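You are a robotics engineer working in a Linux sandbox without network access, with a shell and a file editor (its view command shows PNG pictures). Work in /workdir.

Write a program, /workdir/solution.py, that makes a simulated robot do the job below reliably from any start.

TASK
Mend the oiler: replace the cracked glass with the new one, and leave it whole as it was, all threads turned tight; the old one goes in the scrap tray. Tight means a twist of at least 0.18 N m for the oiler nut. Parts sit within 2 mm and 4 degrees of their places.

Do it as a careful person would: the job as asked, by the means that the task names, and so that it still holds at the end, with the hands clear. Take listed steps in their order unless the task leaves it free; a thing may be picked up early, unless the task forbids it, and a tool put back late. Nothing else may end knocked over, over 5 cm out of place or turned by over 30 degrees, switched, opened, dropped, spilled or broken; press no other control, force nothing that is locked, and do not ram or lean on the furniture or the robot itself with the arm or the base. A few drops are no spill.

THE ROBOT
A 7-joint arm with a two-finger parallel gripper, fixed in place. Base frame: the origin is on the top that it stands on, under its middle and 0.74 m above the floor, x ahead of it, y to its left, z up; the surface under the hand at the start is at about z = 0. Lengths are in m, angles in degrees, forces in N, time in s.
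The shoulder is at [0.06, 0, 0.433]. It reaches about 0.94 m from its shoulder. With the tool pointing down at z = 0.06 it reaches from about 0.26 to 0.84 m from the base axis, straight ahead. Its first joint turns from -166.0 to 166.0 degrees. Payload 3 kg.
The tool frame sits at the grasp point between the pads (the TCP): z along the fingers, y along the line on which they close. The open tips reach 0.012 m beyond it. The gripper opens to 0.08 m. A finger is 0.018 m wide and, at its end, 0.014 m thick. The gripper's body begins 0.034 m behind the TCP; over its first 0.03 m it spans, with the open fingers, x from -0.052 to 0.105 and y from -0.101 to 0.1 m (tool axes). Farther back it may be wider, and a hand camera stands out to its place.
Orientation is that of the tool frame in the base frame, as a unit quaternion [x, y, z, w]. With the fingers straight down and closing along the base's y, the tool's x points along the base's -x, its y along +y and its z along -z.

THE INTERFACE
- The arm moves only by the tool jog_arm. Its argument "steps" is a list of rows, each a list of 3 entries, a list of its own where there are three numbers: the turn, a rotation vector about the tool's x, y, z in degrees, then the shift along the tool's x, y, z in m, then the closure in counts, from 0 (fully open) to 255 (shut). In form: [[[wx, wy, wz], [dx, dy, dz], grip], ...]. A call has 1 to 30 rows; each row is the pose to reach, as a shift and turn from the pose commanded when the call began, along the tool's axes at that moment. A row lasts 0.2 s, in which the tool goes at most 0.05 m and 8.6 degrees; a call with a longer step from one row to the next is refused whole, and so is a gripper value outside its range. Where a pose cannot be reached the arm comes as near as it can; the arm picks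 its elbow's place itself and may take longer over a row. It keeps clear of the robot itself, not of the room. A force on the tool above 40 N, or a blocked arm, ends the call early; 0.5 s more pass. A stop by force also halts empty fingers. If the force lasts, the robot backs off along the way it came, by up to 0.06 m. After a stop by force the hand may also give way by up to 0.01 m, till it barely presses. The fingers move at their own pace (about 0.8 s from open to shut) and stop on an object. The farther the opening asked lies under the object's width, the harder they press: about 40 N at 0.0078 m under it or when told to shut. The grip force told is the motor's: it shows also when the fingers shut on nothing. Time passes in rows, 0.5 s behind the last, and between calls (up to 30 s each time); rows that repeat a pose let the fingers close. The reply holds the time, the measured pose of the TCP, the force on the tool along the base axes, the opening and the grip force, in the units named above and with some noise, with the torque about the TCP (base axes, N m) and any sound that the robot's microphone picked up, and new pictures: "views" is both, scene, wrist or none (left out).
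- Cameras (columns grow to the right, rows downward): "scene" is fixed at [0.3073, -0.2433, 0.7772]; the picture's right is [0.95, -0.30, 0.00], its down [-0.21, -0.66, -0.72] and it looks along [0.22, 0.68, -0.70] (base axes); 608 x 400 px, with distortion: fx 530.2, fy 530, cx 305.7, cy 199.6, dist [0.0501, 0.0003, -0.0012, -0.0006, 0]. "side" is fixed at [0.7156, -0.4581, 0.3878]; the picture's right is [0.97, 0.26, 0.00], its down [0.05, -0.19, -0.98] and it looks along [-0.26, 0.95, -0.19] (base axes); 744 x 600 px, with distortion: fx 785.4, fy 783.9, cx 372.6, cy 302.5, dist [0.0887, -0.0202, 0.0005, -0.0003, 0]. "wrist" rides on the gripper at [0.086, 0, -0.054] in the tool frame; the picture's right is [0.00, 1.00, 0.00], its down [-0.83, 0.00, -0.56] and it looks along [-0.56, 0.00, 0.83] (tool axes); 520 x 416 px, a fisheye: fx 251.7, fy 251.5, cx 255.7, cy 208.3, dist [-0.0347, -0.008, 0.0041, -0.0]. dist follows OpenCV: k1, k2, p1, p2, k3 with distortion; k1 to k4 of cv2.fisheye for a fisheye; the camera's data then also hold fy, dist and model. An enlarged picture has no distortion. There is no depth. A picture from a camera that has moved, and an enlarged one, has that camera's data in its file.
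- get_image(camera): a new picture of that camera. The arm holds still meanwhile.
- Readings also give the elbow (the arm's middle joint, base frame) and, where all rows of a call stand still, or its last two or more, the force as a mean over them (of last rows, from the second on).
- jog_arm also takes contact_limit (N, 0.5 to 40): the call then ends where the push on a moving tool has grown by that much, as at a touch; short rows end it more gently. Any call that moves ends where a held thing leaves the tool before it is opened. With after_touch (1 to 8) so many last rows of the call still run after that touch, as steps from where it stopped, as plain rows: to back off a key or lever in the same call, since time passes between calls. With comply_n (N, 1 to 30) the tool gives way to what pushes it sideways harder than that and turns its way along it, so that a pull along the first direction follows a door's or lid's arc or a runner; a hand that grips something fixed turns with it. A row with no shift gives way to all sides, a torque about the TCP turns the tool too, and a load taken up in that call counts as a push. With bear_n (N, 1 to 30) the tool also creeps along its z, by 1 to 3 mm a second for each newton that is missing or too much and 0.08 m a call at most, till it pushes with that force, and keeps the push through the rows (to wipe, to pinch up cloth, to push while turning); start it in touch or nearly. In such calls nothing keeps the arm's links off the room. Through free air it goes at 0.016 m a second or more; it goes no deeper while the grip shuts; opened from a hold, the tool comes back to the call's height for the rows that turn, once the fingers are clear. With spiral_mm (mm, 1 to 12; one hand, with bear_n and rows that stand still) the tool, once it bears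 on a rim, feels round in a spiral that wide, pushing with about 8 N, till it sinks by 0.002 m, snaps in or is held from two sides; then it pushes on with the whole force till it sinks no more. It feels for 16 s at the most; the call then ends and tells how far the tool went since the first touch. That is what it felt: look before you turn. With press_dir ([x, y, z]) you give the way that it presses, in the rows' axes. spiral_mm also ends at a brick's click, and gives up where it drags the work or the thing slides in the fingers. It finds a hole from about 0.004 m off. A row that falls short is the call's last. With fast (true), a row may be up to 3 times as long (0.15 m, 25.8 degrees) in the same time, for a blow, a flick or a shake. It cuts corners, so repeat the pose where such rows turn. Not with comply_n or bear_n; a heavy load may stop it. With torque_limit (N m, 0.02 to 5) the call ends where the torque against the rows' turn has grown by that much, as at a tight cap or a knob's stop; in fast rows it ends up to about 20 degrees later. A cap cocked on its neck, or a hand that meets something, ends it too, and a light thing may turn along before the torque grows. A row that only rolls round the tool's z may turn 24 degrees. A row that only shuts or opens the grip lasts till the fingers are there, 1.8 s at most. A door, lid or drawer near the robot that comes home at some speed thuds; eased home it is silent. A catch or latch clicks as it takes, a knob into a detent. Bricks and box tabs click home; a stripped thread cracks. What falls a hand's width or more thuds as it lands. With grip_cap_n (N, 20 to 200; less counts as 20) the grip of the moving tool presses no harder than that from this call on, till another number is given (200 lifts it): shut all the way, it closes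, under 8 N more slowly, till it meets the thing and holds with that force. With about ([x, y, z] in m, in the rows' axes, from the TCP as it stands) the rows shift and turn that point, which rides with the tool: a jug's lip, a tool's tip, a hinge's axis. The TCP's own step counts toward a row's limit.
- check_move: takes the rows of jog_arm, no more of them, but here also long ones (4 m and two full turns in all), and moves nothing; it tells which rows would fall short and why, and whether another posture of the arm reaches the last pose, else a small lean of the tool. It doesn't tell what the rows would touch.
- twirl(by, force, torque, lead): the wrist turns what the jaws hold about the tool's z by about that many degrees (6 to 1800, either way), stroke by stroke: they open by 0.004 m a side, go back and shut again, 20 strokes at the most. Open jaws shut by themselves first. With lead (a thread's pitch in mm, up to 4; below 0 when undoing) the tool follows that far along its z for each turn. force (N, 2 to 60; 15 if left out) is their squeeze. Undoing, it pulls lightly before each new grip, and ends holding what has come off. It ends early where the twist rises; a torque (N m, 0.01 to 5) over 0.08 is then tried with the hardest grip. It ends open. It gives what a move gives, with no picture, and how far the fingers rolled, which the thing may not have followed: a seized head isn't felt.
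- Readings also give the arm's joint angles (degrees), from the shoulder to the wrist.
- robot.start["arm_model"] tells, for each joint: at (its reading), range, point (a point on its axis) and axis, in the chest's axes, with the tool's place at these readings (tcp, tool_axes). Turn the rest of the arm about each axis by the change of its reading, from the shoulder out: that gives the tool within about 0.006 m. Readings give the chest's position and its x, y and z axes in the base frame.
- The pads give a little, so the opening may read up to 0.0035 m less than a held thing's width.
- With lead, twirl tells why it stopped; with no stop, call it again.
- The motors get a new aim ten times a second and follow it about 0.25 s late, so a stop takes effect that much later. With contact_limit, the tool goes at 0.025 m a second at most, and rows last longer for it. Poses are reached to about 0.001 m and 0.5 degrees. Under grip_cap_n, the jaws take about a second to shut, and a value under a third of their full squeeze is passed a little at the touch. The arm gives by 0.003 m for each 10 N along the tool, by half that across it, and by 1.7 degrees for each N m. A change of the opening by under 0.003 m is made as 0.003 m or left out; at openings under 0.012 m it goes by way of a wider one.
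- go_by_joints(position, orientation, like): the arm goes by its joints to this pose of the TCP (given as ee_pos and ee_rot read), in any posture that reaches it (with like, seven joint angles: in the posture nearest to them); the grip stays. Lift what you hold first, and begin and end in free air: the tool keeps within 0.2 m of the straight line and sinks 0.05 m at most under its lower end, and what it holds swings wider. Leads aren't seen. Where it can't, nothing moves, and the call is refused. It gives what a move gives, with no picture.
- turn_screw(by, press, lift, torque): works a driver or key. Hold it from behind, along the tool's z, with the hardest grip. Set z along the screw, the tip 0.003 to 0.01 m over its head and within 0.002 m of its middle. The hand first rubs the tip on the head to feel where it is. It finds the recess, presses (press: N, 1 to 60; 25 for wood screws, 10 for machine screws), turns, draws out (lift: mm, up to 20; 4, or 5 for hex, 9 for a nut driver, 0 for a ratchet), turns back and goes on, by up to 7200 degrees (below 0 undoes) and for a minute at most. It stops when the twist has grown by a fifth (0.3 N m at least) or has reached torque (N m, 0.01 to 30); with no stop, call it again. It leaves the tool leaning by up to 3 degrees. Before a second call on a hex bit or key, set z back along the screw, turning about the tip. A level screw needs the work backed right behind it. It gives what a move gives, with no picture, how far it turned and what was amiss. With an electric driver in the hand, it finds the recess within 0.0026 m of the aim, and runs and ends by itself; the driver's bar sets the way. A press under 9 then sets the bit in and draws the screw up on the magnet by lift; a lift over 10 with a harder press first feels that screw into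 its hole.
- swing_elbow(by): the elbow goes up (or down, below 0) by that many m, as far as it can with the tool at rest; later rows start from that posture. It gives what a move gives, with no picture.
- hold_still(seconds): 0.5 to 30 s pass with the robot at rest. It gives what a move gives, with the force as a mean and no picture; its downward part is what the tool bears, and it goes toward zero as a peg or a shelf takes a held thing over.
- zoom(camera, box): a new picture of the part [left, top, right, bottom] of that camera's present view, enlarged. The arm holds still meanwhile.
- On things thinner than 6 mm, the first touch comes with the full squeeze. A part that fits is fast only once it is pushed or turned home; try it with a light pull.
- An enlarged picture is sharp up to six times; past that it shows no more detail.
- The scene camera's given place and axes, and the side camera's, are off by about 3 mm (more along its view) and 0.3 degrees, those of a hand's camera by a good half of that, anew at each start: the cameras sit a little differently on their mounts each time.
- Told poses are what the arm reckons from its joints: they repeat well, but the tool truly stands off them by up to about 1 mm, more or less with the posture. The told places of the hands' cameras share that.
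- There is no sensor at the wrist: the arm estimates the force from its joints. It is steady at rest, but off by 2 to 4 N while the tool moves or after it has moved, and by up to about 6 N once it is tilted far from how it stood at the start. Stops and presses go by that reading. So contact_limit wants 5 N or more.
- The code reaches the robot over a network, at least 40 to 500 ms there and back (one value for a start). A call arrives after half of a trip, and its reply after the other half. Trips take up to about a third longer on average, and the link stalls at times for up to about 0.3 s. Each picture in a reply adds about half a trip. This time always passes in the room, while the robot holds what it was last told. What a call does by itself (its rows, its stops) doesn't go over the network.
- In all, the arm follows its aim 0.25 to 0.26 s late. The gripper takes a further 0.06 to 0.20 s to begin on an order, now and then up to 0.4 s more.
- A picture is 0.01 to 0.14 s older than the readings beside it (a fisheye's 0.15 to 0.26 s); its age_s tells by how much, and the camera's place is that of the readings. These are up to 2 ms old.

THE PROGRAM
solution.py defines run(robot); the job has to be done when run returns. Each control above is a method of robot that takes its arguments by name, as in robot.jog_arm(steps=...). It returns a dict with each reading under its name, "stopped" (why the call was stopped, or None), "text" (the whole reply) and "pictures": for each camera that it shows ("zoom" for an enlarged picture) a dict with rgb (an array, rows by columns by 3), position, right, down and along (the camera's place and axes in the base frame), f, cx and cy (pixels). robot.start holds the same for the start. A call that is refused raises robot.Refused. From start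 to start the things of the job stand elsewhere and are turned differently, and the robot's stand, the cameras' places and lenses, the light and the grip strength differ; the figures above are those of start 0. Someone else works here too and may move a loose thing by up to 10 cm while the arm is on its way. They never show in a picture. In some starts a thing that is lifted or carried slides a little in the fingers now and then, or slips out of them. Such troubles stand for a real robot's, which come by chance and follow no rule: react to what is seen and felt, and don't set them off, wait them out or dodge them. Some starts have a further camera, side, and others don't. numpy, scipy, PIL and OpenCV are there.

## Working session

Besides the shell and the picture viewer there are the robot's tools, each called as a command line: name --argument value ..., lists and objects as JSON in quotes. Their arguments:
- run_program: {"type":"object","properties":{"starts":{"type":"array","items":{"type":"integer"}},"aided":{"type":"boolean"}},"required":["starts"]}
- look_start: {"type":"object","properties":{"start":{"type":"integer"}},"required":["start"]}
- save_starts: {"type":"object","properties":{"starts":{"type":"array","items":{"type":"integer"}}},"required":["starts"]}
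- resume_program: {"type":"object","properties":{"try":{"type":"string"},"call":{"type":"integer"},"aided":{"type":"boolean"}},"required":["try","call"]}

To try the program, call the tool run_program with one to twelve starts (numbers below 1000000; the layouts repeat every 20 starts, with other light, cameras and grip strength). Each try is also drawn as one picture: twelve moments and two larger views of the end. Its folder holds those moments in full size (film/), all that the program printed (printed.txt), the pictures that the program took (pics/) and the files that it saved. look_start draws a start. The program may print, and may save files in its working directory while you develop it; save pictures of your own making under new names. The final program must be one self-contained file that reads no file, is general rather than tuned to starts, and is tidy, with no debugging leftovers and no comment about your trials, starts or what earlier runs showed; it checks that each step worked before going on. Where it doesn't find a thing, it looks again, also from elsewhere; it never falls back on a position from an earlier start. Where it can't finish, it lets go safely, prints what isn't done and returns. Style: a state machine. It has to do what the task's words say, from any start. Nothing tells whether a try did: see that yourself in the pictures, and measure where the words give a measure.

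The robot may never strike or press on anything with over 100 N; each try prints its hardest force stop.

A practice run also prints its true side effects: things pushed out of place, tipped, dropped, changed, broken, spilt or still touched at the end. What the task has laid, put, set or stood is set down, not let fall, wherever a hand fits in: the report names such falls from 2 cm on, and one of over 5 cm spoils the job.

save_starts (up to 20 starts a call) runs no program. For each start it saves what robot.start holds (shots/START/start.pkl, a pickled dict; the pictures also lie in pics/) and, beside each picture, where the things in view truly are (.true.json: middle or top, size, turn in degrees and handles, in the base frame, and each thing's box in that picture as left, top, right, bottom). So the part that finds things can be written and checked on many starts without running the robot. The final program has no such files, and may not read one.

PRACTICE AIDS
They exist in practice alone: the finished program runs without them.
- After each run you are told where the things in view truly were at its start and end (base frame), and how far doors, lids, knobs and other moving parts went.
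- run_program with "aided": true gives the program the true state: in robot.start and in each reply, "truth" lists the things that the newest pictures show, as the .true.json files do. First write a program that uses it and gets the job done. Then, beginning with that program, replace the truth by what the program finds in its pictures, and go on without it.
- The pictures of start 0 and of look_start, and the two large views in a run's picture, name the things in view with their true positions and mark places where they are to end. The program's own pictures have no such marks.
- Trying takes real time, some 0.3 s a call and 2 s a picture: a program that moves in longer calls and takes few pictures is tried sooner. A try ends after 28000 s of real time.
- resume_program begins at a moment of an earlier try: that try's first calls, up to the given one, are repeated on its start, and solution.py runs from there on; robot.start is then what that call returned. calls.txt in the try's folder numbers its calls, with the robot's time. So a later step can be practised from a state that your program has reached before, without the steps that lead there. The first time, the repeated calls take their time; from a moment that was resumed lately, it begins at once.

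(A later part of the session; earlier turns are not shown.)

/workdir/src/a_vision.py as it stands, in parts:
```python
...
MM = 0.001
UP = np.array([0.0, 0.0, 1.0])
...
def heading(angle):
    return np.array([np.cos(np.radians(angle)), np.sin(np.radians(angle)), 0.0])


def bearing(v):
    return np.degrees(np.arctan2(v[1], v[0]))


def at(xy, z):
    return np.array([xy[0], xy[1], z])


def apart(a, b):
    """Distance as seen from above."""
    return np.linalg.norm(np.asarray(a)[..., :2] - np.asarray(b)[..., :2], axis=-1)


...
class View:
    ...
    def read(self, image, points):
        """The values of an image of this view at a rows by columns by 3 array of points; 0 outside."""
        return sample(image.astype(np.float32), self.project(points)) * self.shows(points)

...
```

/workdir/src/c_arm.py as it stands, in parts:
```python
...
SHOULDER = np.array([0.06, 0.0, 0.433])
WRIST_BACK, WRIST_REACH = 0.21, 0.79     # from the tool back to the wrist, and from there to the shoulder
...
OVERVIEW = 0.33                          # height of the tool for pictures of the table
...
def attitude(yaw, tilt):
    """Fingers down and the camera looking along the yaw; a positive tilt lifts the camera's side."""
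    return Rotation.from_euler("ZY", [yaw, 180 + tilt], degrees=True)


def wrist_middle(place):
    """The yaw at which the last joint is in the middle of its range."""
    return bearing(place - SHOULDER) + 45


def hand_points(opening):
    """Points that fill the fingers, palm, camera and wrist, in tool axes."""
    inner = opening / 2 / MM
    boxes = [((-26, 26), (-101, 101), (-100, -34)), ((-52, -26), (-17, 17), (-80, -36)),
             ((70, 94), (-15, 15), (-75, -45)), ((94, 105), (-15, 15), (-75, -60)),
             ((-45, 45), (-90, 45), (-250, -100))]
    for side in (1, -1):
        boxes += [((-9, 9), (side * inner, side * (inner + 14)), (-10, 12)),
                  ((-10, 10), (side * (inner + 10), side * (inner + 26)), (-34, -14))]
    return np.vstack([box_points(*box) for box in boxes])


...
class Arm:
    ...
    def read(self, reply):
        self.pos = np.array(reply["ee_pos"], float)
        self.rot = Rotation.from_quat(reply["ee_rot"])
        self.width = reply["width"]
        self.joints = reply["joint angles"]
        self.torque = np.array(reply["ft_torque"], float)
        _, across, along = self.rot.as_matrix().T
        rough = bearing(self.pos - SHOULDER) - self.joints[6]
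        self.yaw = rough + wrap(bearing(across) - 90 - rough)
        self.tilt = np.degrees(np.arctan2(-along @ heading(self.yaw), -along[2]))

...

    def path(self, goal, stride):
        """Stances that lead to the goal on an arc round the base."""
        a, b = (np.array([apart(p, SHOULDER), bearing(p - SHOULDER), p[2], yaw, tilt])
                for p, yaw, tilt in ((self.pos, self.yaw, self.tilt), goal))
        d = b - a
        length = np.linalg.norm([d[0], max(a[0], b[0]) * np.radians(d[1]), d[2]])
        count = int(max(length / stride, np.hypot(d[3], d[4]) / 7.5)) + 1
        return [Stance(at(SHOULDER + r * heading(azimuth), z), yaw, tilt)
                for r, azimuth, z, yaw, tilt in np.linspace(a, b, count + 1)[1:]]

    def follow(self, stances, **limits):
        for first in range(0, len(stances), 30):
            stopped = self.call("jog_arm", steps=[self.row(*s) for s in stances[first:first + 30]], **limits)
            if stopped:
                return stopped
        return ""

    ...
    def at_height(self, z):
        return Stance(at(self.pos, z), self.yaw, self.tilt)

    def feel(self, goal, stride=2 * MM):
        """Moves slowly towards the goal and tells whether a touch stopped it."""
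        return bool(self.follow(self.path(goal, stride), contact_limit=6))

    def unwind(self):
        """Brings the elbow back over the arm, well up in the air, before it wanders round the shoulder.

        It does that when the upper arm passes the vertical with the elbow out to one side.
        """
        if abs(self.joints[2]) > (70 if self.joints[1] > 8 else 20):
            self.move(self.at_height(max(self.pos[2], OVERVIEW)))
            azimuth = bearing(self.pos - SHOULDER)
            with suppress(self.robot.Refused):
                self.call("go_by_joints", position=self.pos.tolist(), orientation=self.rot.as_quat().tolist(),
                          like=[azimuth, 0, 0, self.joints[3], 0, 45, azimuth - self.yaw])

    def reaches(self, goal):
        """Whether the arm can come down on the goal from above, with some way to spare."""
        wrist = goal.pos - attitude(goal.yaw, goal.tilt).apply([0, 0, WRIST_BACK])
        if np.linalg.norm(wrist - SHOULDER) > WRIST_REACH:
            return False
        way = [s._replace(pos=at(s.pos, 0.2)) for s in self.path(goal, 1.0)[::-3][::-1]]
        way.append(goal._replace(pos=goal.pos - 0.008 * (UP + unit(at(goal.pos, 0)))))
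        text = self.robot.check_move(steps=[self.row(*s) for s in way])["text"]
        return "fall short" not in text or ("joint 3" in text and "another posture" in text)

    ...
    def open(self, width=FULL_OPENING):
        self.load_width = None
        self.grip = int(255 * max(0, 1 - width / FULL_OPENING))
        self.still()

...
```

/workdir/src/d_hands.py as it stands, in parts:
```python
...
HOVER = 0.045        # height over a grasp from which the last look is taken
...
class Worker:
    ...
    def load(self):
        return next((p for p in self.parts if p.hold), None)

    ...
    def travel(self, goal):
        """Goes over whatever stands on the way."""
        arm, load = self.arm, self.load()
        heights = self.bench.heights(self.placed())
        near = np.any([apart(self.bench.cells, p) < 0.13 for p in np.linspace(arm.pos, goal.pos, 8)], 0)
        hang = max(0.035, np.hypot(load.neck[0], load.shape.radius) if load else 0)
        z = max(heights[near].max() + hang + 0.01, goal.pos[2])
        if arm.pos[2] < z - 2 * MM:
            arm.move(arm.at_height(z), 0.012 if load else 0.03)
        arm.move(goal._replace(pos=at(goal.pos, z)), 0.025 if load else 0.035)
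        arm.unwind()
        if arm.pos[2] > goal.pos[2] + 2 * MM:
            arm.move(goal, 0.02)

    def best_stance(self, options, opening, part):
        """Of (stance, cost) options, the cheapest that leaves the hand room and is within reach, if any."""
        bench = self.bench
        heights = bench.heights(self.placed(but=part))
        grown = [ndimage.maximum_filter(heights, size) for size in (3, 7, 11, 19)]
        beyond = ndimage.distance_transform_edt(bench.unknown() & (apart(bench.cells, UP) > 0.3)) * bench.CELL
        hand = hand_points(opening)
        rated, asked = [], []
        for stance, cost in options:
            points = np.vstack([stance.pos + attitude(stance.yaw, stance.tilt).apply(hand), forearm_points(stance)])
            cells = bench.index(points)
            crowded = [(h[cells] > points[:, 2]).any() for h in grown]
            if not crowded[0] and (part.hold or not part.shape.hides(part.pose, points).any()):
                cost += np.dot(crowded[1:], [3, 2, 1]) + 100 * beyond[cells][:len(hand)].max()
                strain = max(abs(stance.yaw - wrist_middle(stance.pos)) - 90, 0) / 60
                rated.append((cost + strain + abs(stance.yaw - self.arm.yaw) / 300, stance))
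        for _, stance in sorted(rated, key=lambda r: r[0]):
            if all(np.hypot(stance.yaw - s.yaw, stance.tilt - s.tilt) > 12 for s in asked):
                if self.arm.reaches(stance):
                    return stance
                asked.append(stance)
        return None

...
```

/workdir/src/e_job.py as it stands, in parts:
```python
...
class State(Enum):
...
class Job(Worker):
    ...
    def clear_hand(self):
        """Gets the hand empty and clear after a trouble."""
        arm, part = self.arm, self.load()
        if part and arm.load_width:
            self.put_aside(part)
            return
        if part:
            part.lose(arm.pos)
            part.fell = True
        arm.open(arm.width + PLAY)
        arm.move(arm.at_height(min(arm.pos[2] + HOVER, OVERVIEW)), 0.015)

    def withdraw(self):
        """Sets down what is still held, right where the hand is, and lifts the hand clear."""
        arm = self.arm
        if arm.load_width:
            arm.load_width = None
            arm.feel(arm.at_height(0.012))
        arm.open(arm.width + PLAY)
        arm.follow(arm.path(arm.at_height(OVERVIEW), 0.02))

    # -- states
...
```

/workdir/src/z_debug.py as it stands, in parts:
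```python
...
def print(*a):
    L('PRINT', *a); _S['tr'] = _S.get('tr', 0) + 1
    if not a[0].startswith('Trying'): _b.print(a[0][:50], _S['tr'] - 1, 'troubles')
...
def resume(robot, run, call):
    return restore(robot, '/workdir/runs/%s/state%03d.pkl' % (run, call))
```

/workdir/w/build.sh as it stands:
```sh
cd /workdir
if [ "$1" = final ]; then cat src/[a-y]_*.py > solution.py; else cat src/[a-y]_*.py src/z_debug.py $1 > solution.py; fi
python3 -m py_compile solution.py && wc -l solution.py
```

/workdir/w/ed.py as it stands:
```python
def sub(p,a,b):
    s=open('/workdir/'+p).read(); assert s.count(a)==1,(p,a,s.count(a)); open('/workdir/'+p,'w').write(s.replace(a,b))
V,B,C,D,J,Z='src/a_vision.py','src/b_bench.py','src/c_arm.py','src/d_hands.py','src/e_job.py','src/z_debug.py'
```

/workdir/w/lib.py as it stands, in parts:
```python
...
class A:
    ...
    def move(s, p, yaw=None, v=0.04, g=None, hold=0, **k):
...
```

```bash
cd /workdir && cat src/z_debug.py w/x1.py w/stress.py; ls runs/044_start75 | head -20; sed -n 238,256p runs/044_start75/calls.txt | cut -c1-200
```

```text
# ---- dev hooks
import time as _time, pickle as _pk, builtins as _b
_log = open('log.txt', 'w', buffering=1)
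_J = open('joints.txt', 'w', buffering=1)
_S = {'t': 0, 'truth': {}, 'n': 0, 'calls': 0}
def L(*a): _b.print('%6.1f' % _S['t'], *a, file=_log)
def _f(v, k=1000): return '[' + ' '.join('%.1f' % (x * k) for x in v) + ']'
_NAMES = {'nut': 'oiler nut', 'cover': 'oiler cover', 'cracked glass': 'cracked glass', 'new glass': 'glass'}
class _R:
    def __init__(s, r): s.r = r; s.start = r.start; s.Refused = r.Refused
    def __getattr__(s, n):
        def f(**k):
            o = getattr(s.r, n)(**k); _S['calls'] += 1
            if o.get('t'): _S['t'] = o['t']
            if 'truth' in o: _S['truth'] = {t['name']: t for t in o['truth'] if 'centre' in t}
            if 'joint angles' in o and n in ('jog_arm', 'twirl', 'go_by_joints', 'swing_elbow'):
                _J.write('#%d %s %s %s\n' % (_S['calls'], n, _f(o['ee_pos']), o['joint angles']))
            if n == 'check_move':
                if 'fall short' in o['text']: L('   check', o['text'][:110])
            elif 'ee_pos' in o and (o['stopped'] or n == 'twirl' or 'contact_limit' in k or 'grip_cap_n' in k or 'bear_n' in k or 'torque_limit' in k or 'sound' in o):
                L('   #%d' % _S['calls'], n, {a: b for a, b in k.items() if a != 'steps'}, _f(o['ee_pos']), 'w %.1f' % (o['width'] * 1e3), 'F', o['force'], 'g', o['finger_force'], 'tz', o['ft_torque'][2], o.get('sound', ''), (o['stopped'] or '')[:90])
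            return o
        return f
def _truth(part, pose):
    t = _S['truth'].get(_NAMES[part.name])
    if not t or pose is None: return ''
    return 'ERR ' + _f(part.shape.middle(pose) - t['centre']) + ' true tilt %s' % t.get('tilt')
def _yel(s, part, r, view):
    p = part.shape.outline(r.pose, view, 2 * MM, s.hiders(part))[0]
    return view.yellow_shares(p) if len(p) else (-1, -1)
def _state(s):
    d = dict(arm={k: v for k, v in vars(s.arm).items() if k != 'robot'}, bench=s.bench and {k: (tuple(v) if isinstance(v, Pose) else v) for k, v in vars(s.bench).items() if k != 'cells'},
             parts=[(p.pose and tuple(p.pose), p.hold and tuple(p.hold), p.lost_at) for p in s.parts], pictures=s.arm.robot.start['pictures'])
    d['arm'] = {k: d['arm'][k] for k in ('grip', 'load_width', 'mount', 'lens_place', 'lens_axes')}
    d['pictures'] = {k: {**p, 'rgb': np.zeros(p['rgb'].shape[:2] + (0,))} for k, p in d['pictures'].items()}
    _pk.dump(d, open('state%03d.pkl' % _S['calls'], 'wb'))
def restore(robot, path):
    d = _pk.load(open(path, 'rb')); r = _R(robot)
    r.start = {**robot.hold_still(seconds=0.5), 'pictures': d['pictures']}
    j = Job(r); vars(j.arm).update(d['arm'])
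    j.bench = Bench(d['bench']['oiler']); vars(j.bench).update(d['bench']); j.bench.tray = j.bench.tray and Pose(*j.bench.tray); j.bench.base = Pose(*j.bench.base)
    if 'base' not in d['bench']: j.bench.find_base()
    for p, (a, b, c) in zip(j.parts, d['parts']): p.pose, p.hold, p.lost_at = a and Pose(*a), b and Pose(*b), c
    return j
_look0, _pic0 = Arm.look, Arm.picture
def _keep(v, arm):
    if v is not None:
        _S['n'] += 1; _S['view'] = v
        p = dict(v.picture); p['rgb'] = cv2.imencode('.png', p['rgb'])[1]
        _pk.dump((p, v.hand and (v.hand[0], v.hand[1].as_quat(), v.hand[2]), arm.mount.copy(), _S['truth']), open('v%03d.pkl' % _S['n'], 'wb'))
    return v
Arm.look = lambda s, *a, **k: _keep(_look0(s, *a, **k), s)
Arm.picture = lambda s, *a, **k: _keep(_pic0(s, *a, **k), s)
def _wrap(cls, name, after=None, before=None):
    f0 = getattr(cls, name)
    def f(s, *a, **k):
        if before: before(s, *a, **k)
        r = f0(s, *a, **k)
        if after: after(s, r, *a, **k)
        return r
    setattr(cls, name, f)
_wrap(Worker, 'settle', lambda s, r, part, fit, view: L('  v%03d settle' % _S['n'], part.name, 'score %.2f ev %.0f' % (r.score, r.evidence), _f(r.pose.pos), 'lean %.1f' % lean(r.pose.axis), 'y %.2f/%.2f' % _yel(s, part, r, view), _truth(part, r.pose)))
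_wrap(Worker, 'check_hold', lambda s, r, part: L('  v%03d hold' % _S['n'], part.name, _f(part.hold.pos), 'pitch %.1f' % np.degrees(np.arctan2(part.hold.axis[0], -part.hold.axis[2])), 'at', _f(s.held_pose(part).pos), 'score %.2f' % rate(part.shape, s.held_pose(part), [_S['view']], s.hiders(part)).score, _truth(part, s.held_pose(part))))
_wrap(Worker, 'pick', lambda s, r, part: L(' picked', part.name, _f(part.hold.pos)))
_wrap(Worker, 'best_stance', lambda s, r, *a: L('  stance', r and _f(r.pos) + ' yaw %.0f (%.0f) tilt %.0f open %.0f' % (r.yaw, r.yaw - wrist_middle(r.pos), r.tilt, a[1] * 1e3)))
_wrap(Worker, 'find', before=lambda s, part: L(' find', part.name, _f(part.lost_at)))
_wrap(Bench, 'find_tray', lambda s, r, v: L('  v%03d tray' % _S['n'], r, s.tray and _f(s.tray.pos)))
_wrap(Job, 'survey', lambda s, r: L(' oiler', _f(s.bench.oiler), 'base %.0f' % bearing(s.bench.base.axis), 'mount', _f(s.arm.mount[:3]), _f(s.arm.mount[3:], 57.3), s.nut.pose and _truth(s.nut, s.nut.pose)))
for _s in list(State)[:-1]:
    _wrap(Job, _s.name.lower(), before=lambda s, _s=_s: (L('STATE', _s.name, '#%d' % _S['calls'], 'cpu %.0f' % _time.process_time()), _state(s)))
def print(*a):
    L('PRINT', *a); _S['tr'] = _S.get('tr', 0) + 1
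    if not a[0].startswith('Trying'): _b.print(a[0][:50], _S['tr'] - 1, 'troubles')
def run(robot):
    Job(_R(robot)).run()
_wrap(Job, 'sight_nut', lambda s, r: L('  nut yaw', _S['truth'].get('oiler nut', {}).get('yaw')))
_wrap(Arm, 'roll', lambda s, r, t: _log.write('%d%s ' % (round(r * 100), '' if s.grip == 255 else 'o')))
def resume(robot, run, call):
    return restore(robot, '/workdir/runs/%s/state%03d.pkl' % (run, call))

def run(robot):
    j = resume(robot, '040_start55', 176)
    c = j.cover
    # practice only: overturn the seated cover and lay it aside
    c.neck = c.waist
    opts = [(Stance(c.pose.pos + 0.004 * UP, y, -90), 0) for y in j.yaws(c.pose.pos)]
    plan0 = j.plan_grasp
    j.plan_grasp = lambda p: (j.best_stance(opts, 0.078, c), 0.058)
    j.pick(c); j.plan_grasp = plan0; c.neck = (0.022, 0.022)
    a = j.arm
    a.move(a.at_height(0.21), 0.012)
    s = j.best_stance([(Stance(a.pos, y, 90), 0) for y in j.yaws(a.pos)], 0.058, c)
    a.move(s); j.check_hold(c)
    for z in (0.156, 0.106):
        (a.move_exactly if z > 0.15 else a.feel)(j.stance_for(c, at(j.bench.oiler, z), s.yaw, wrap(c.hold_pitch + 180)))
    j.check_hold(c); j.let_go(c)
    j.locate(c); j.pick(c); j.put_aside(c)
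    j.run(State.FIT_COVER)

# practice only: drops of my own, to exercise the recoveries
def run(robot):
    rng = np.random.default_rng(int(robot.start['pictures']['wrist']['rgb'].sum()))
    r = _R(robot); j = Job(r); st = {'fuse': None, 'left': 4, 'done': Counter()}
    call0 = Arm.call
    def call(s, control, **k):
        part = j.load()
        if not (part and s.load_width): st['fuse'] = None
        elif control == 'jog_arm' and len(k) == 1 and s.grip == 255:
            key = (part.name, j.new.pose is not None and j.bench.on_oiler(j.new.middle))
            if st['fuse'] is None:
                st['fuse'] = rng.integers(1, 36) if st['left'] and not st['done'][key] and rng.random() < PROB[part.name] else 10 ** 6
            rows = k['steps']
            if st['fuse'] < len(rows):
                n = st['fuse']; g = int(255 * max(0, 1 - (s.load_width + 0.008) / 0.08))
                rows = rows[:n] + [[a, b, g] for a, b, _ in rows[n:n + 3]]
                s.read(r.jog_arm(steps=rows)); st['left'] -= 1; st['done'][key] += 1
                L('DROP', part.name, _f(s.pos))
                k = dict(steps=[[[0, 0, 0], [0, 0, 0], 255]] * 2)
            else: st['fuse'] -= len(rows)
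        return call0(s, control, **k)
    Arm.call = call
    j.run()
PROB = {'nut': 0.5, 'cover': 0.6, 'cracked glass': 0.6, 'new glass': 0.6}
calls.txt
film
film.png
joints.txt
log.txt
pics
printed.txt
solution.py
state000.pkl
state007.pkl
state033.pkl
state041.pkl
state050.pkl
state059.pkl
state071.pkl
state093.pkl
state099.pkl
state124.pkl
state152.pkl
state170.pkl
238 504.7 s jog_arm
239 506.1 s jog_arm
240 506.3 s check_move
241 508.2 s jog_arm
242 514.3 s jog_arm
243 515.2 s jog_arm
244 515.5 s check_move
245 515.6 s check_move
246 515.7 s check_move
247 515.9 s check_move
248 516.9 s jog_arm
249 521.9 s jog_arm
250 523.2 s jog_arm
251 524.3 s hold_still
252 524.5 s get_image
253 526.4 s jog_arm
254 529.6 s jog_arm
255 530.9 s jog_arm
256 532.3 s jog_arm
```

```bash
cd /workdir && awk -F'[# ]' '$2>=232' runs/044_start75/joints.txt | cut -c1-110 | sed -n '1,70p'; python3 - <<'E'
import pickle
d=pickle.load(open('shots/0/start.pkl','rb'))
print(d['arm_model'])
E
```

```text
#232 jog_arm [549.0 178.9 171.3] [39.3, 40.7, -27.1, 144.8, 154.2, 100.0, -165.6]
#235 jog_arm [549.2 177.1 153.2] [36.6, 43.5, -24.8, 143.0, 154.0, 100.9, -166.3]
#236 jog_arm [549.4 177.9 153.2] [37.0, 43.3, -25.0, 143.0, 154.0, 100.3, -166.8]
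#237 jog_arm [549.3 178.0 153.1] [34.8, 42.9, -23.1, 143.0, 153.7, 100.3, -167.9]
#238 jog_arm [549.2 177.0 128.0] [29.9, 46.7, -19.3, 140.0, 151.9, 101.1, -169.8]
#239 jog_arm [549.3 177.0 128.1] [29.9, 46.7, -19.2, 140.0, 151.9, 101.0, -169.8]
#241 jog_arm [548.6 178.0 198.4] [32.0, 33.0, -22.3, 146.7, 148.8, 94.5, -168.8]
#242 jog_arm [550.8 178.2 197.6] [41.8, 90.6, -37.4, 30.1, -4.4, 147.2, -40.9]
#243 jog_arm [549.2 177.3 191.1] [39.9, 93.7, -37.7, 24.4, -3.9, 149.5, -41.2]
#248 jog_arm [549.2 176.7 198.3] [44.7, 89.2, -41.4, 35.5, -1.4, 144.9, -42.3]
#249 jog_arm [530.8 401.5 199.2] [69.9, 35.9, -31.6, 110.5, -146.5, 3.7, -5.2]
#250 jog_arm [529.4 401.3 143.3] [63.5, 40.9, -23.6, 109.2, -148.3, 9.5, -3.4]
#253 jog_arm [530.0 400.9 43.7] [58.5, 53.7, -17.2, 102.6, -148.3, 16.6, -1.6]
#254 jog_arm [531.0 401.3 23.0] [56.7, 56.4, -15.3, 100.6, -149.7, 18.0, -0.7]
#255 jog_arm [530.8 400.7 23.1] [56.6, 56.3, -15.2, 100.9, -149.9, 18.2, -0.6]
#256 jog_arm [530.3 401.2 68.4] [57.8, 49.9, -16.8, 104.8, -148.8, 15.7, -2.9]
#259 jog_arm [529.0 401.2 330.9] [93.0, 31.0, -62.0, 111.5, -130.3, -13.0, -20.5]
#260 jog_arm [530.0 400.3 330.2] [79.3, 36.5, -46.1, 92.0, -163.2, -32.7, 20.2]
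#334 jog_arm [529.9 400.4 330.0] [79.4, 36.5, -46.2, 92.0, -163.2, -32.7, 20.1]
#335 jog_arm [529.3 398.6 69.6] [59.6, 55.3, -24.4, 93.8, -140.0, -8.0, -8.5]
#338 jog_arm [529.3 397.6 50.4] [58.2, 57.8, -23.1, 92.0, -139.4, -7.8, -9.2]
#339 jog_arm [528.2 396.7 49.9] [57.8, 57.1, -22.3, 93.1, -139.9, -6.2, -9.2]
#340 jog_arm [529.0 397.4 49.8] [58.0, 57.3, -22.5, 92.8, -139.6, -6.5, -9.2]
#341 jog_arm [529.0 397.1 24.7] [55.6, 60.2, -19.9, 90.6, -139.5, -4.9, -10.0]
#342 jog_arm [528.8 396.7 24.5] [55.1, 60.0, -19.3, 90.8, -140.1, -4.6, -10.3]
#344 jog_arm [529.2 396.7 81.3] [58.8, 53.3, -24.0, 95.3, -138.9, -8.6, -11.3]
#345 jog_arm [529.3 396.9 81.3] [58.8, 53.3, -24.0, 95.2, -138.9, -8.6, -11.3]
#346 jog_arm [529.2 397.3 126.2] [62.9, 49.0, -29.1, 97.5, -138.1, -12.6, -11.4]
#347 jog_arm [529.1 397.7 329.3] [73.3, 33.5, -40.0, 92.6, -162.3, -32.7, 10.6]
#348 jog_arm [528.6 396.8 330.5] [73.4, 33.2, -40.1, 92.9, -162.4, -32.6, 10.6]
#415 jog_arm [528.6 396.8 330.5] [73.4, 33.3, -40.1, 92.8, -162.4, -32.7, 10.6]
#416 jog_arm [530.6 395.0 70.5] [80.1, 73.6, -51.8, 83.0, -130.7, -28.0, 25.9]
#419 jog_arm [529.0 394.1 49.6] [79.4, 75.1, -50.3, 82.6, -129.5, -25.9, 25.5]
#420 jog_arm [529.0 393.9 49.4] [79.6, 75.6, -50.8, 82.3, -129.3, -26.4, 26.2]
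#421 jog_arm [528.8 395.1 50.6] [79.2, 75.5, -50.6, 81.7, -129.5, -27.1, 25.7]
#422 jog_arm [529.7 393.9 24.8] [78.6, 78.8, -50.1, 79.7, -128.0, -25.7, 26.4]
#423 jog_arm [529.7 394.0 24.7] [78.6, 78.8, -50.1, 79.7, -128.0, -25.6, 26.4]
#425 jog_arm [529.8 393.4 198.4] [81.6, 57.2, -51.4, 87.8, -149.5, -32.7, 34.0]
#426 jog_arm [408.1 -43.2 198.7] [77.1, 40.5, -76.5, 144.9, -139.7, -16.7, 33.8]
#427 jog_arm [408.0 -43.8 328.8] [97.9, 36.2, -100.8, 140.3, -164.0, -32.7, 50.7]
#428 jog_arm [408.8 -43.1 146.0] [65.3, 40.7, -62.4, 143.5, -136.4, -9.1, 33.1]
#431 jog_arm [409.2 -44.6 44.9] [44.1, 47.7, -38.1, 136.8, -135.4, 3.8, 36.3]
#432 jog_arm [409.3 -44.4 28.9] [41.7, 49.5, -35.4, 135.4, -135.2, 5.3, 36.7]
#435 jog_arm [409.2 -44.4 28.9] [41.7, 49.5, -35.4, 135.4, -135.2, 5.3, 36.7]
#436 jog_arm [408.6 -44.7 74.4] [47.6, 43.3, -43.1, 140.0, -134.4, 1.7, 32.9]
#440 jog_arm [408.8 -44.7 74.1] [47.6, 43.4, -43.1, 140.0, -134.3, 1.8, 32.9]
#441 jog_arm [408.2 -43.8 175.3] [72.4, 40.6, -71.6, 145.3, -134.0, -13.4, 28.5]
#442 jog_arm [409.2 -44.3 175.4] [28.3, 28.2, -45.0, 135.7, -137.8, -29.8, 6.3]
#443 jog_arm [409.1 -43.3 66.1] [6.0, 39.8, -23.2, 133.4, -122.3, -17.2, -11.4]
#446 jog_arm [409.0 -43.4 47.1] [0.5, 41.5, -18.0, 132.9, -120.5, -13.5, -14.0]
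#447 jog_arm [408.7 -44.5 47.2] [-1.7, 41.1, -16.4, 133.2, -120.9, -12.8, -15.2]
#448 jog_arm [408.5 -43.7 46.4] [1.2, 42.0, -18.7, 132.5, -120.6, -14.4, -14.3]
#449 jog_arm [408.5 -44.0 22.3] [-6.5, 44.6, -11.7, 131.2, -119.9, -9.6, -16.9]
#450 jog_arm [408.5 -44.1 22.3] [-8.2, 44.2, -10.1, 131.7, -120.4, -8.1, -17.0]
#452 jog_arm [409.6 -43.4 121.5] [20.4, 34.8, -37.4, 135.6, -126.5, -25.2, -4.8]
#453 jog_arm [409.5 -43.4 121.3] [20.5, 34.9, -37.5, 135.5, -126.6, -25.2, -4.6]
#454 jog_arm [409.1 -43.4 167.0] [28.9, 30.3, -46.3, 136.1, -133.3, -30.4, 2.2]
#455 jog_arm [408.3 -43.0 228.8] [20.4, 17.2, -32.0, 133.2, -163.6, -32.8, 33.5]
#456 jog_arm [408.3 -42.8 228.6] [20.4, 17.2, -32.0, 133.1, -163.6, -32.8, 33.6]
#457 jog_arm [408.2 -43.1 231.6] [20.7, 16.8, -32.3, 133.1, -164.0, -33.1, 34.0]
#458 jog_arm [408.1 -43.0 231.5] [21.1, 16.5, -32.4, 133.4, -164.3, -32.6, 34.4]
#459 jog_arm [406.8 -43.1 233.8] [21.3, 16.0, -32.7, 133.7, -164.7, -32.7, 34.6]
#460 jog_arm [406.8 -43.1 233.8] [21.3, 16.1, -32.7, 133.7, -164.7, -32.7, 34.6]
#461 jog_arm [406.9 -43.4 235.6] [21.7, 15.8, -33.0, 133.7, -164.8, -33.0, 34.8]
#462 jog_arm [406.8 -43.4 235.5] [21.7, 15.8, -33.0, 133.7, -164.8, -33.0, 34.8]
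#463 jog_arm [405.7 -42.7 238.5] [22.2, 14.8, -33.6, 134.3, -164.8, -32.6, 34.6]
#464 jog_arm [405.8 -42.7 238.5] [22.1, 14.8, -33.6, 134.3, -164.8, -32.6, 34.7]
#465 jog_arm [405.7 -43.0 240.0] [22.7, 14.7, -34.2, 134.3, -164.8, -32.8, 34.6]
#466 jog_arm [405.7 -43.0 240.0] [22.7, 14.7, -34.2, 134.3, -164.8, -32.8, 34.6]
#467 jog_arm [405.1 -42.4 241.6] [26.2, 14.6, -37.4, 134.7, -164.8, -32.7, 35.0]
{'at': [43.6, -31.7, 1.22, 153.95, 0.75, 57.77, 44.22], 'range': [[-164.0, 164.0], [-99.0, 99.0], [-164.0, 164.0], [6.0, 174.0], [-164.0, 164.0], [-33.0, 179.0], [-209.0, 119.0]], 'point': [[0.06, 0.0, 0.0], [0.06, 0.0, 0.0], [-0.0602, -0.1145, 0.2689], [-0.0106, -0.0649, 0.3122], [0.2528, 0.1932, 0.1771], [0.2528, 0.1932, 0.1771], [0.3158, 0.2545, 0.07]], 'axis': [[0.0, 0.0, 1.0], [-0.6897, 0.7241, 0.0], [-0.3805, -0.3624, 0.8508], [-0.7026, 0.7115, -0.0112], [0.6059, 0.59, -0.5337], [-0.6976, 0.7164, -0.0001], [-0.0002, -0.0003, -1.0]], 'slides': [False, False, False, False, False, False, False], 'tcp': [0.3158, 0.2545, -0.03], 'tool_axes': [[-1.0, -0.0003, 0.0002], [-0.0003, 1.0, -0.0003], [-0.0002, -0.0003, -1.0]]}
```

```bash
cd /workdir && cat > w/x2.py <<'E'

def run(robot):
    r = robot.hold_still(seconds=0.5)
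    _b.print(r['ee_pos'], r['joint angles'])
    pos = np.array(r['ee_pos']); az = bearing(pos - SHOULDER); J = r['joint angles']
    for name, rot, like in (('same', r['ee_rot'], [az, 0, 0, J[3], 0, 45, J[6] + J[4]]),
                      ('down', attitude(az + 45, 0).as_quat().tolist(), [az, 0, 0, J[3], 0, 45, -45])):
        try:
            o = robot.go_by_joints(position=pos.tolist(), orientation=rot, like=like)
            _b.print(name, o['t'], o['ee_pos'], o['joint angles'], o['stopped'])
        except robot.Refused as e:
            _b.print(name, 'refused', e)
E
sh w/build.sh w/x2.py
```

```text
1536 solution.py
```

resume_program --try "044_start75" --call 427 --aided true

```text
start 75: the program ran to its end; ended at 627 s after 3 calls; force stops 0; side effects: ol cover is still touched; picture: runs/045_start75/film.png
truly, at the start (base frame, m): glass middle [0.522, 0.289, 0.028], turned -117.0 degrees; oiler cover middle [0.55, 0.178, 0.128], turned 0.0 degrees; oiler nut middle [0.55, 0.178, 0.147], turned 0.0 degrees; cracked glass middle [0.55, 0.178, 0.096], turned 0.0 degrees; scrap tray top [0.303, 0.225, 0.004], turned -21.0 degrees
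truly, at the end (base frame, m): glass middle [0.55, 0.178, 0.096], turned -102.0 degrees; oiler cover middle [0.408, -0.043, 0.31], turned -79.0 degrees; oiler nut middle [0.526, 0.04, 0.008], turned -135.0 degrees; cracked glass middle [0.316, 0.222, 0.032], turned 36.0 degrees; scrap tray top [0.303, 0.225, 0.004], turned -21.0 degrees; scrap tray middle [0.303, 0.225, 0.011], turned -21.0 degrees
[0.4082, -0.0439, 0.3285] [97.9, 36.1, -100.8, 140.3, -163.9, -32.7, 50.6]
same refused it found no way there; nothing moved
down refused it found no way there; nothing moved
```

resume_program --try "044_start75" --call 260 --aided true

```text
start 75: the program ran to its end; ended at 547 s after 3 calls; force stops 0; side effects: none; picture: runs/046_start75/film.png
truly, at the start (base frame, m): glass middle [0.522, 0.289, 0.028], turned -117.0 degrees; oiler cover middle [0.55, 0.178, 0.128], turned 0.0 degrees; oiler nut middle [0.55, 0.178, 0.147], turned 0.0 degrees; cracked glass middle [0.55, 0.178, 0.096], turned 0.0 degrees; scrap tray top [0.303, 0.225, 0.004], turned -21.0 degrees
truly, at the end (base frame, m): glass middle [0.55, 0.178, 0.096], turned -102.0 degrees; oiler cover middle [0.529, 0.397, 0.011], turned -17.0 degrees; oiler nut middle [0.526, 0.04, 0.008], turned -135.0 degrees; cracked glass middle [0.316, 0.222, 0.032], turned 36.0 degrees; scrap tray top [0.303, 0.225, 0.004], turned -21.0 degrees; scrap tray middle [0.303, 0.225, 0.011], turned -21.0 degrees
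[0.5299, 0.4003, 0.3299] [79.4, 36.5, -46.2, 92.0, -163.2, -32.7, 20.1]
same 544.6 [0.5302, 0.4003, 0.3299] [66.9, 13.0, -28.5, 129.1, -37.6, 12.3, -118.3] None
down 547.4 [0.5298, 0.4002, 0.3296] [39.5, 17.9, 1.0, 110.1, -0.5, 51.9, -44.4] None
```

resume_program --try "044_start75" --call 455 --aided true

```text
start 75: the program ran to its end; ended at 668 s after 3 calls; force stops 0; side effects: ol cover is still touched; picture: runs/047_start75/film.png
truly, at the start (base frame, m): glass middle [0.522, 0.289, 0.028], turned -117.0 degrees; oiler cover middle [0.55, 0.178, 0.128], turned 0.0 degrees; oiler nut middle [0.55, 0.178, 0.147], turned 0.0 degrees; cracked glass middle [0.55, 0.178, 0.096], turned 0.0 degrees; scrap tray top [0.303, 0.225, 0.004], turned -21.0 degrees
truly, at the end (base frame, m): glass middle [0.55, 0.178, 0.096], turned -102.0 degrees; oiler cover middle [0.408, -0.044, 0.222], turned -76.0 degrees; oiler nut middle [0.526, 0.04, 0.008], turned -135.0 degrees; cracked glass middle [0.316, 0.222, 0.032], turned 36.0 degrees; scrap tray top [0.303, 0.225, 0.004], turned -21.0 degrees; scrap tray middle [0.303, 0.225, 0.011], turned -21.0 degrees
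[0.408, -0.0435, 0.2335] [21.2, 16.0, -32.6, 133.7, -164.4, -32.6, 34.2]
same refused it found no way there; nothing moved
down refused it found no way there; nothing moved
```

```bash
cd /workdir && cat > w/x2.py <<'E'

def run(robot):
    r = robot.hold_still(seconds=0.5)
    _b.print(r['ee_pos'], r['joint angles'])
    pos = np.array(r['ee_pos']); az = bearing(pos - SHOULDER); J = r['joint angles']
    for rad, z, dy in ((0.35, 0.33, 45), (0.35, 0.42, 45), (0.5, 0.33, 45), (0.5, 0.42, 45), (0.6, 0.33, 45), (0.6, 0.42, 45), (0.6, 0.42, 130), (0.68, 0.42, 130)):
        try:
            o = robot.go_by_joints(position=at(SHOULDER + rad * heading(az), z).tolist(), orientation=attitude(az + dy, 0).as_quat().tolist(), like=[az, 0, 0, J[3], 0, 45, -dy])
            _b.print(rad, z, dy, o['t'], o['ee_pos'], o['joint angles'], o['stopped']); break
        except robot.Refused as e:
            _b.print(rad, z, dy, 'refused', e)
E
sh w/build.sh w/x2.py
```

```text
1535 solution.py
```

resume_program --try "044_start75" --call 455 --aided true

```text
start 75: the program ran to its end; ended at 668 s after 9 calls; force stops 0; side effects: ol cover is still touched; picture: runs/048_start75/film.png
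truly, at the start (base frame, m): glass middle [0.522, 0.289, 0.028], turned -117.0 degrees; oiler cover middle [0.55, 0.178, 0.128], turned 0.0 degrees; oiler nut middle [0.55, 0.178, 0.147], turned 0.0 degrees; cracked glass middle [0.55, 0.178, 0.096], turned 0.0 degrees; scrap tray top [0.303, 0.225, 0.004], turned -21.0 degrees
truly, at the end (base frame, m): glass middle [0.55, 0.178, 0.096], turned -102.0 degrees; oiler cover middle [0.408, -0.044, 0.222], turned -76.0 degrees; oiler nut middle [0.526, 0.04, 0.008], turned -135.0 degrees; cracked glass middle [0.316, 0.222, 0.032], turned 36.0 degrees; scrap tray top [0.303, 0.225, 0.004], turned -21.0 degrees; scrap tray middle [0.303, 0.225, 0.011], turned -21.0 degrees
[0.408, -0.0435, 0.2335] [21.2, 16.0, -32.6, 133.7, -164.4, -32.6, 34.2]
0.35 0.33 45 refused it found no way there; nothing moved
0.35 0.42 45 refused it found no way there; nothing moved
0.5 0.33 45 refused it found no way there; nothing moved
0.5 0.42 45 refused it found no way there; nothing moved
0.6 0.33 45 refused it found no way there; nothing moved
0.6 0.42 45 refused it found no way there; nothing moved
0.6 0.42 130 refused it found no way there; nothing moved
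0.68 0.42 130 refused it found no way there; nothing moved
```

resume_program --try "044_start75" --call 427 --aided true

```text
start 75: the program ran to its end; ended at 628 s after 9 calls; force stops 0; side effects: ol cover is still touched; picture: runs/049_start75/film.png
truly, at the start (base frame, m): glass middle [0.522, 0.289, 0.028], turned -117.0 degrees; oiler cover middle [0.55, 0.178, 0.128], turned 0.0 degrees; oiler nut middle [0.55, 0.178, 0.147], turned 0.0 degrees; cracked glass middle [0.55, 0.178, 0.096], turned 0.0 degrees; scrap tray top [0.303, 0.225, 0.004], turned -21.0 degrees
truly, at the end (base frame, m): glass middle [0.55, 0.178, 0.096], turned -102.0 degrees; oiler cover middle [0.408, -0.043, 0.31], turned -79.0 degrees; oiler nut middle [0.526, 0.04, 0.008], turned -135.0 degrees; cracked glass middle [0.316, 0.222, 0.032], turned 36.0 degrees; scrap tray top [0.303, 0.225, 0.004], turned -21.0 degrees; scrap tray middle [0.303, 0.225, 0.011], turned -21.0 degrees
[0.4082, -0.0439, 0.3285] [97.9, 36.1, -100.8, 140.3, -163.9, -32.7, 50.6]
0.35 0.33 45 refused it found no way there; nothing moved
0.35 0.42 45 refused it found no way there; nothing moved
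0.5 0.33 45 refused it found no way there; nothing moved
0.5 0.42 45 refused it found no way there; nothing moved
0.6 0.33 45 refused it found no way there; nothing moved
0.6 0.42 45 refused it found no way there; nothing moved
0.6 0.42 130 refused it found no way there; nothing moved
0.68 0.42 130 refused it found no way there; nothing moved
```

```bash
cd /workdir && python3 - <<'E'
exec(open('w/ed.py').read())
sub(C, '''        rough = bearing(self.pos - SHOULDER) - self.joints[6]
''', '''        rough = bearing(self.pos - SHOULDER) - self.joints[4] - self.joints[6]
''')
sub(C, '''        """Brings the elbow back over the arm, well up in the air, before it wanders round the shoulder.

        It does that when the upper arm passes the vertical with the elbow out to one side.
        """
        if abs(self.joints[2]) > (70 if self.joints[1] > 8 else 20):
            self.move(self.at_height(max(self.pos[2], OVERVIEW)))
''', '''        """Restores the plain posture, well up in the air, if the elbow wanders off or the wrist has flipped."""
        elbow_out = abs(self.joints[2]) > (70 if self.joints[1] > 8 else 20)
        if abs(self.tilt) < 20 and (elbow_out or abs(self.joints[4]) > 90):
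            self.lift(OVERVIEW)
''')
sub(C, '''    def feel(self, goal, stride=2 * MM):
''', '''    def lift(self, z, stride=0.02):
        """Rises to that height, or as far as the arm gets."""
        if self.pos[2] < z - 2 * MM:
            self.follow(self.path(self.at_height(z), stride))

    def feel(self, goal, stride=2 * MM):
''')
sub(D, '''        """Goes over whatever stands on the way."""
''', '''        """Goes over whatever stands on the way, with the hand upright while it swings round."""
''')
sub(D, '''        arm.move(goal._replace(pos=at(goal.pos, z)), 0.025 if load else 0.035)
        arm.unwind()
''', '''        legs = [goal._replace(pos=at(goal.pos, z))]
        if abs(goal.yaw - arm.yaw) > 20 or apart(goal.pos, arm.pos) > 0.05:
            legs[:0] = [end._replace(tilt=0) for end in (arm.at_height(z), legs[0]) if abs(end.tilt) > 20]
        for leg in legs:
            arm.move(leg, 0.025 if load else 0.035)
            arm.unwind()
''')
sub(J, '''        arm.move(arm.at_height(min(arm.pos[2] + HOVER, OVERVIEW)), 0.015)
''', '''        arm.lift(min(arm.pos[2] + HOVER, OVERVIEW), 0.015)
        arm.unwind()
''')
sub(J, '''        arm.follow(arm.path(arm.at_height(OVERVIEW), 0.02))
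''', '''        arm.lift(OVERVIEW)
''')
E
cat > w/x2.py <<'E'

def run(robot):
    j = resume(robot, '044_start75', 170)
    j.run(State.FIT_COVER)
E
ls runs/044_start75/state*; grep -n "STATE" runs/044_start75/log.txt | sed -n 10,18p
```

```text
runs/044_start75/state000.pkl
runs/044_start75/state007.pkl
runs/044_start75/state033.pkl
runs/044_start75/state041.pkl
runs/044_start75/state050.pkl
runs/044_start75/state059.pkl
runs/044_start75/state071.pkl
runs/044_start75/state093.pkl
runs/044_start75/state099.pkl
runs/044_start75/state124.pkl
runs/044_start75/state152.pkl
runs/044_start75/state170.pkl
runs/044_start75/state220.pkl
runs/044_start75/state258.pkl
runs/044_start75/state346.pkl
runs/044_start75/state454.pkl
40: 287.0 STATE SCRAP #99 cpu 24
50: 329.7 STATE SCRAP #124 cpu 27
51: 329.7 STATE GATHER #124 cpu 27
52: 329.7 STATE FIT_GLASS #124 cpu 27
64: 368.6 STATE FIT_GLASS #152 cpu 30
65: 368.6 STATE FIT_COVER #152 cpu 30
74: 395.9 STATE FIT_COVER #170 cpu 32
96: 484.4 STATE FIT_COVER #220 cpu 62
118: 533.5 STATE FIT_COVER #258 cpu 67
```

```bash
cd /workdir && python3 - <<'E'
exec(open('w/ed.py').read())
sub(C, '''    def path(self, goal, stride):
        """Stances that lead to the goal on an arc round the base."""
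        a, b = (np.array([apart(p, SHOULDER), bearing(p - SHOULDER), p[2], yaw, tilt])
                for p, yaw, tilt in ((self.pos, self.yaw, self.tilt), goal))
''', '''    def legs(self, goal):
        """The stages of a level move to the goal, in which the hand is upright while it swings round."""
        far = abs(goal.yaw - self.yaw) > 20 or apart(goal.pos, self.pos) > 0.05
        ends = self.at_height(goal.pos[2]), goal
        return [end._replace(tilt=0) for end in ends if far and abs(end.tilt) > 20] + [goal]

    def path(self, goal, stride, start=None):
        """Stances that lead to the goal on an arc round the base."""
        a, b = (np.array([apart(p, SHOULDER), bearing(p - SHOULDER), p[2], yaw, tilt])
                for p, yaw, tilt in (start or self.at_height(self.pos[2]), goal))
''')
sub(C, '''        way = [s._replace(pos=at(s.pos, 0.2)) for s in self.path(goal, 1.0)[::-3][::-1]]
''', '''        way = [self.at_height(0.2)]
        for leg in self.legs(goal._replace(pos=at(goal.pos, 0.2))):
            way += self.path(leg, 1.0, way[-1])[::-3][::-1]
''')
sub(C, '''        wrist = goal.pos - attitude(goal.yaw, goal.tilt).apply([0, 0, WRIST_BACK])
        if np.linalg.norm(wrist - SHOULDER) > WRIST_REACH:
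''', '''        if stretch(goal) > WRIST_REACH:
''')
sub(C, '''def hand_points(opening):''', '''def stretch(stance):
    """How far the wrist is from the shoulder."""
    return np.linalg.norm(stance.pos - attitude(stance.yaw, stance.tilt).apply(WRIST_BACK * UP) - SHOULDER)


def hand_points(opening):''')
sub(D, '''        """Goes over whatever stands on the way, with the hand upright while it swings round."""
''', '''        """Goes over whatever stands on the way."""
''')
sub(D, '''        legs = [goal._replace(pos=at(goal.pos, z))]
        if abs(goal.yaw - arm.yaw) > 20 or apart(goal.pos, arm.pos) > 0.05:
            legs[:0] = [end._replace(tilt=0) for end in (arm.at_height(z), legs[0]) if abs(end.tilt) > 20]
        for leg in legs:
''', '''        for leg in arm.legs(goal._replace(pos=at(goal.pos, z))):
''')
sub(D, '''                strain = max(abs(stance.yaw - wrist_middle(stance.pos)) - 90, 0) / 60
''', '''                strain = max((abs(stance.yaw - wrist_middle(stance.pos)) - 90) / 60, (stretch(stance) - 0.7) * 50, 0)
''')
E
cat > w/x2.py <<'E'

def run(robot):
    j = resume(robot, '044_start75', 220)
    j.run(State.FIT_COVER)
E
sh w/build.sh w/x2.py
```

```text
1545 solution.py
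```

resume_program --try "044_start75" --call 220 --aided true

```text
start 75: the program ran to its end; ended at 717 s after 713 calls; force stops 0; side effects: none; picture: runs/050_start75/film.png
truly, at the start (base frame, m): glass middle [0.522, 0.289, 0.028], turned -117.0 degrees; oiler cover middle [0.55, 0.178, 0.128], turned 0.0 degrees; oiler nut middle [0.55, 0.178, 0.147], turned 0.0 degrees; cracked glass middle [0.55, 0.178, 0.096], turned 0.0 degrees; scrap tray top [0.303, 0.225, 0.004], turned -21.0 degrees
truly, at the end (base frame, m): 
Not done: set the nut on its thread; screw the nut 15 troubles
```

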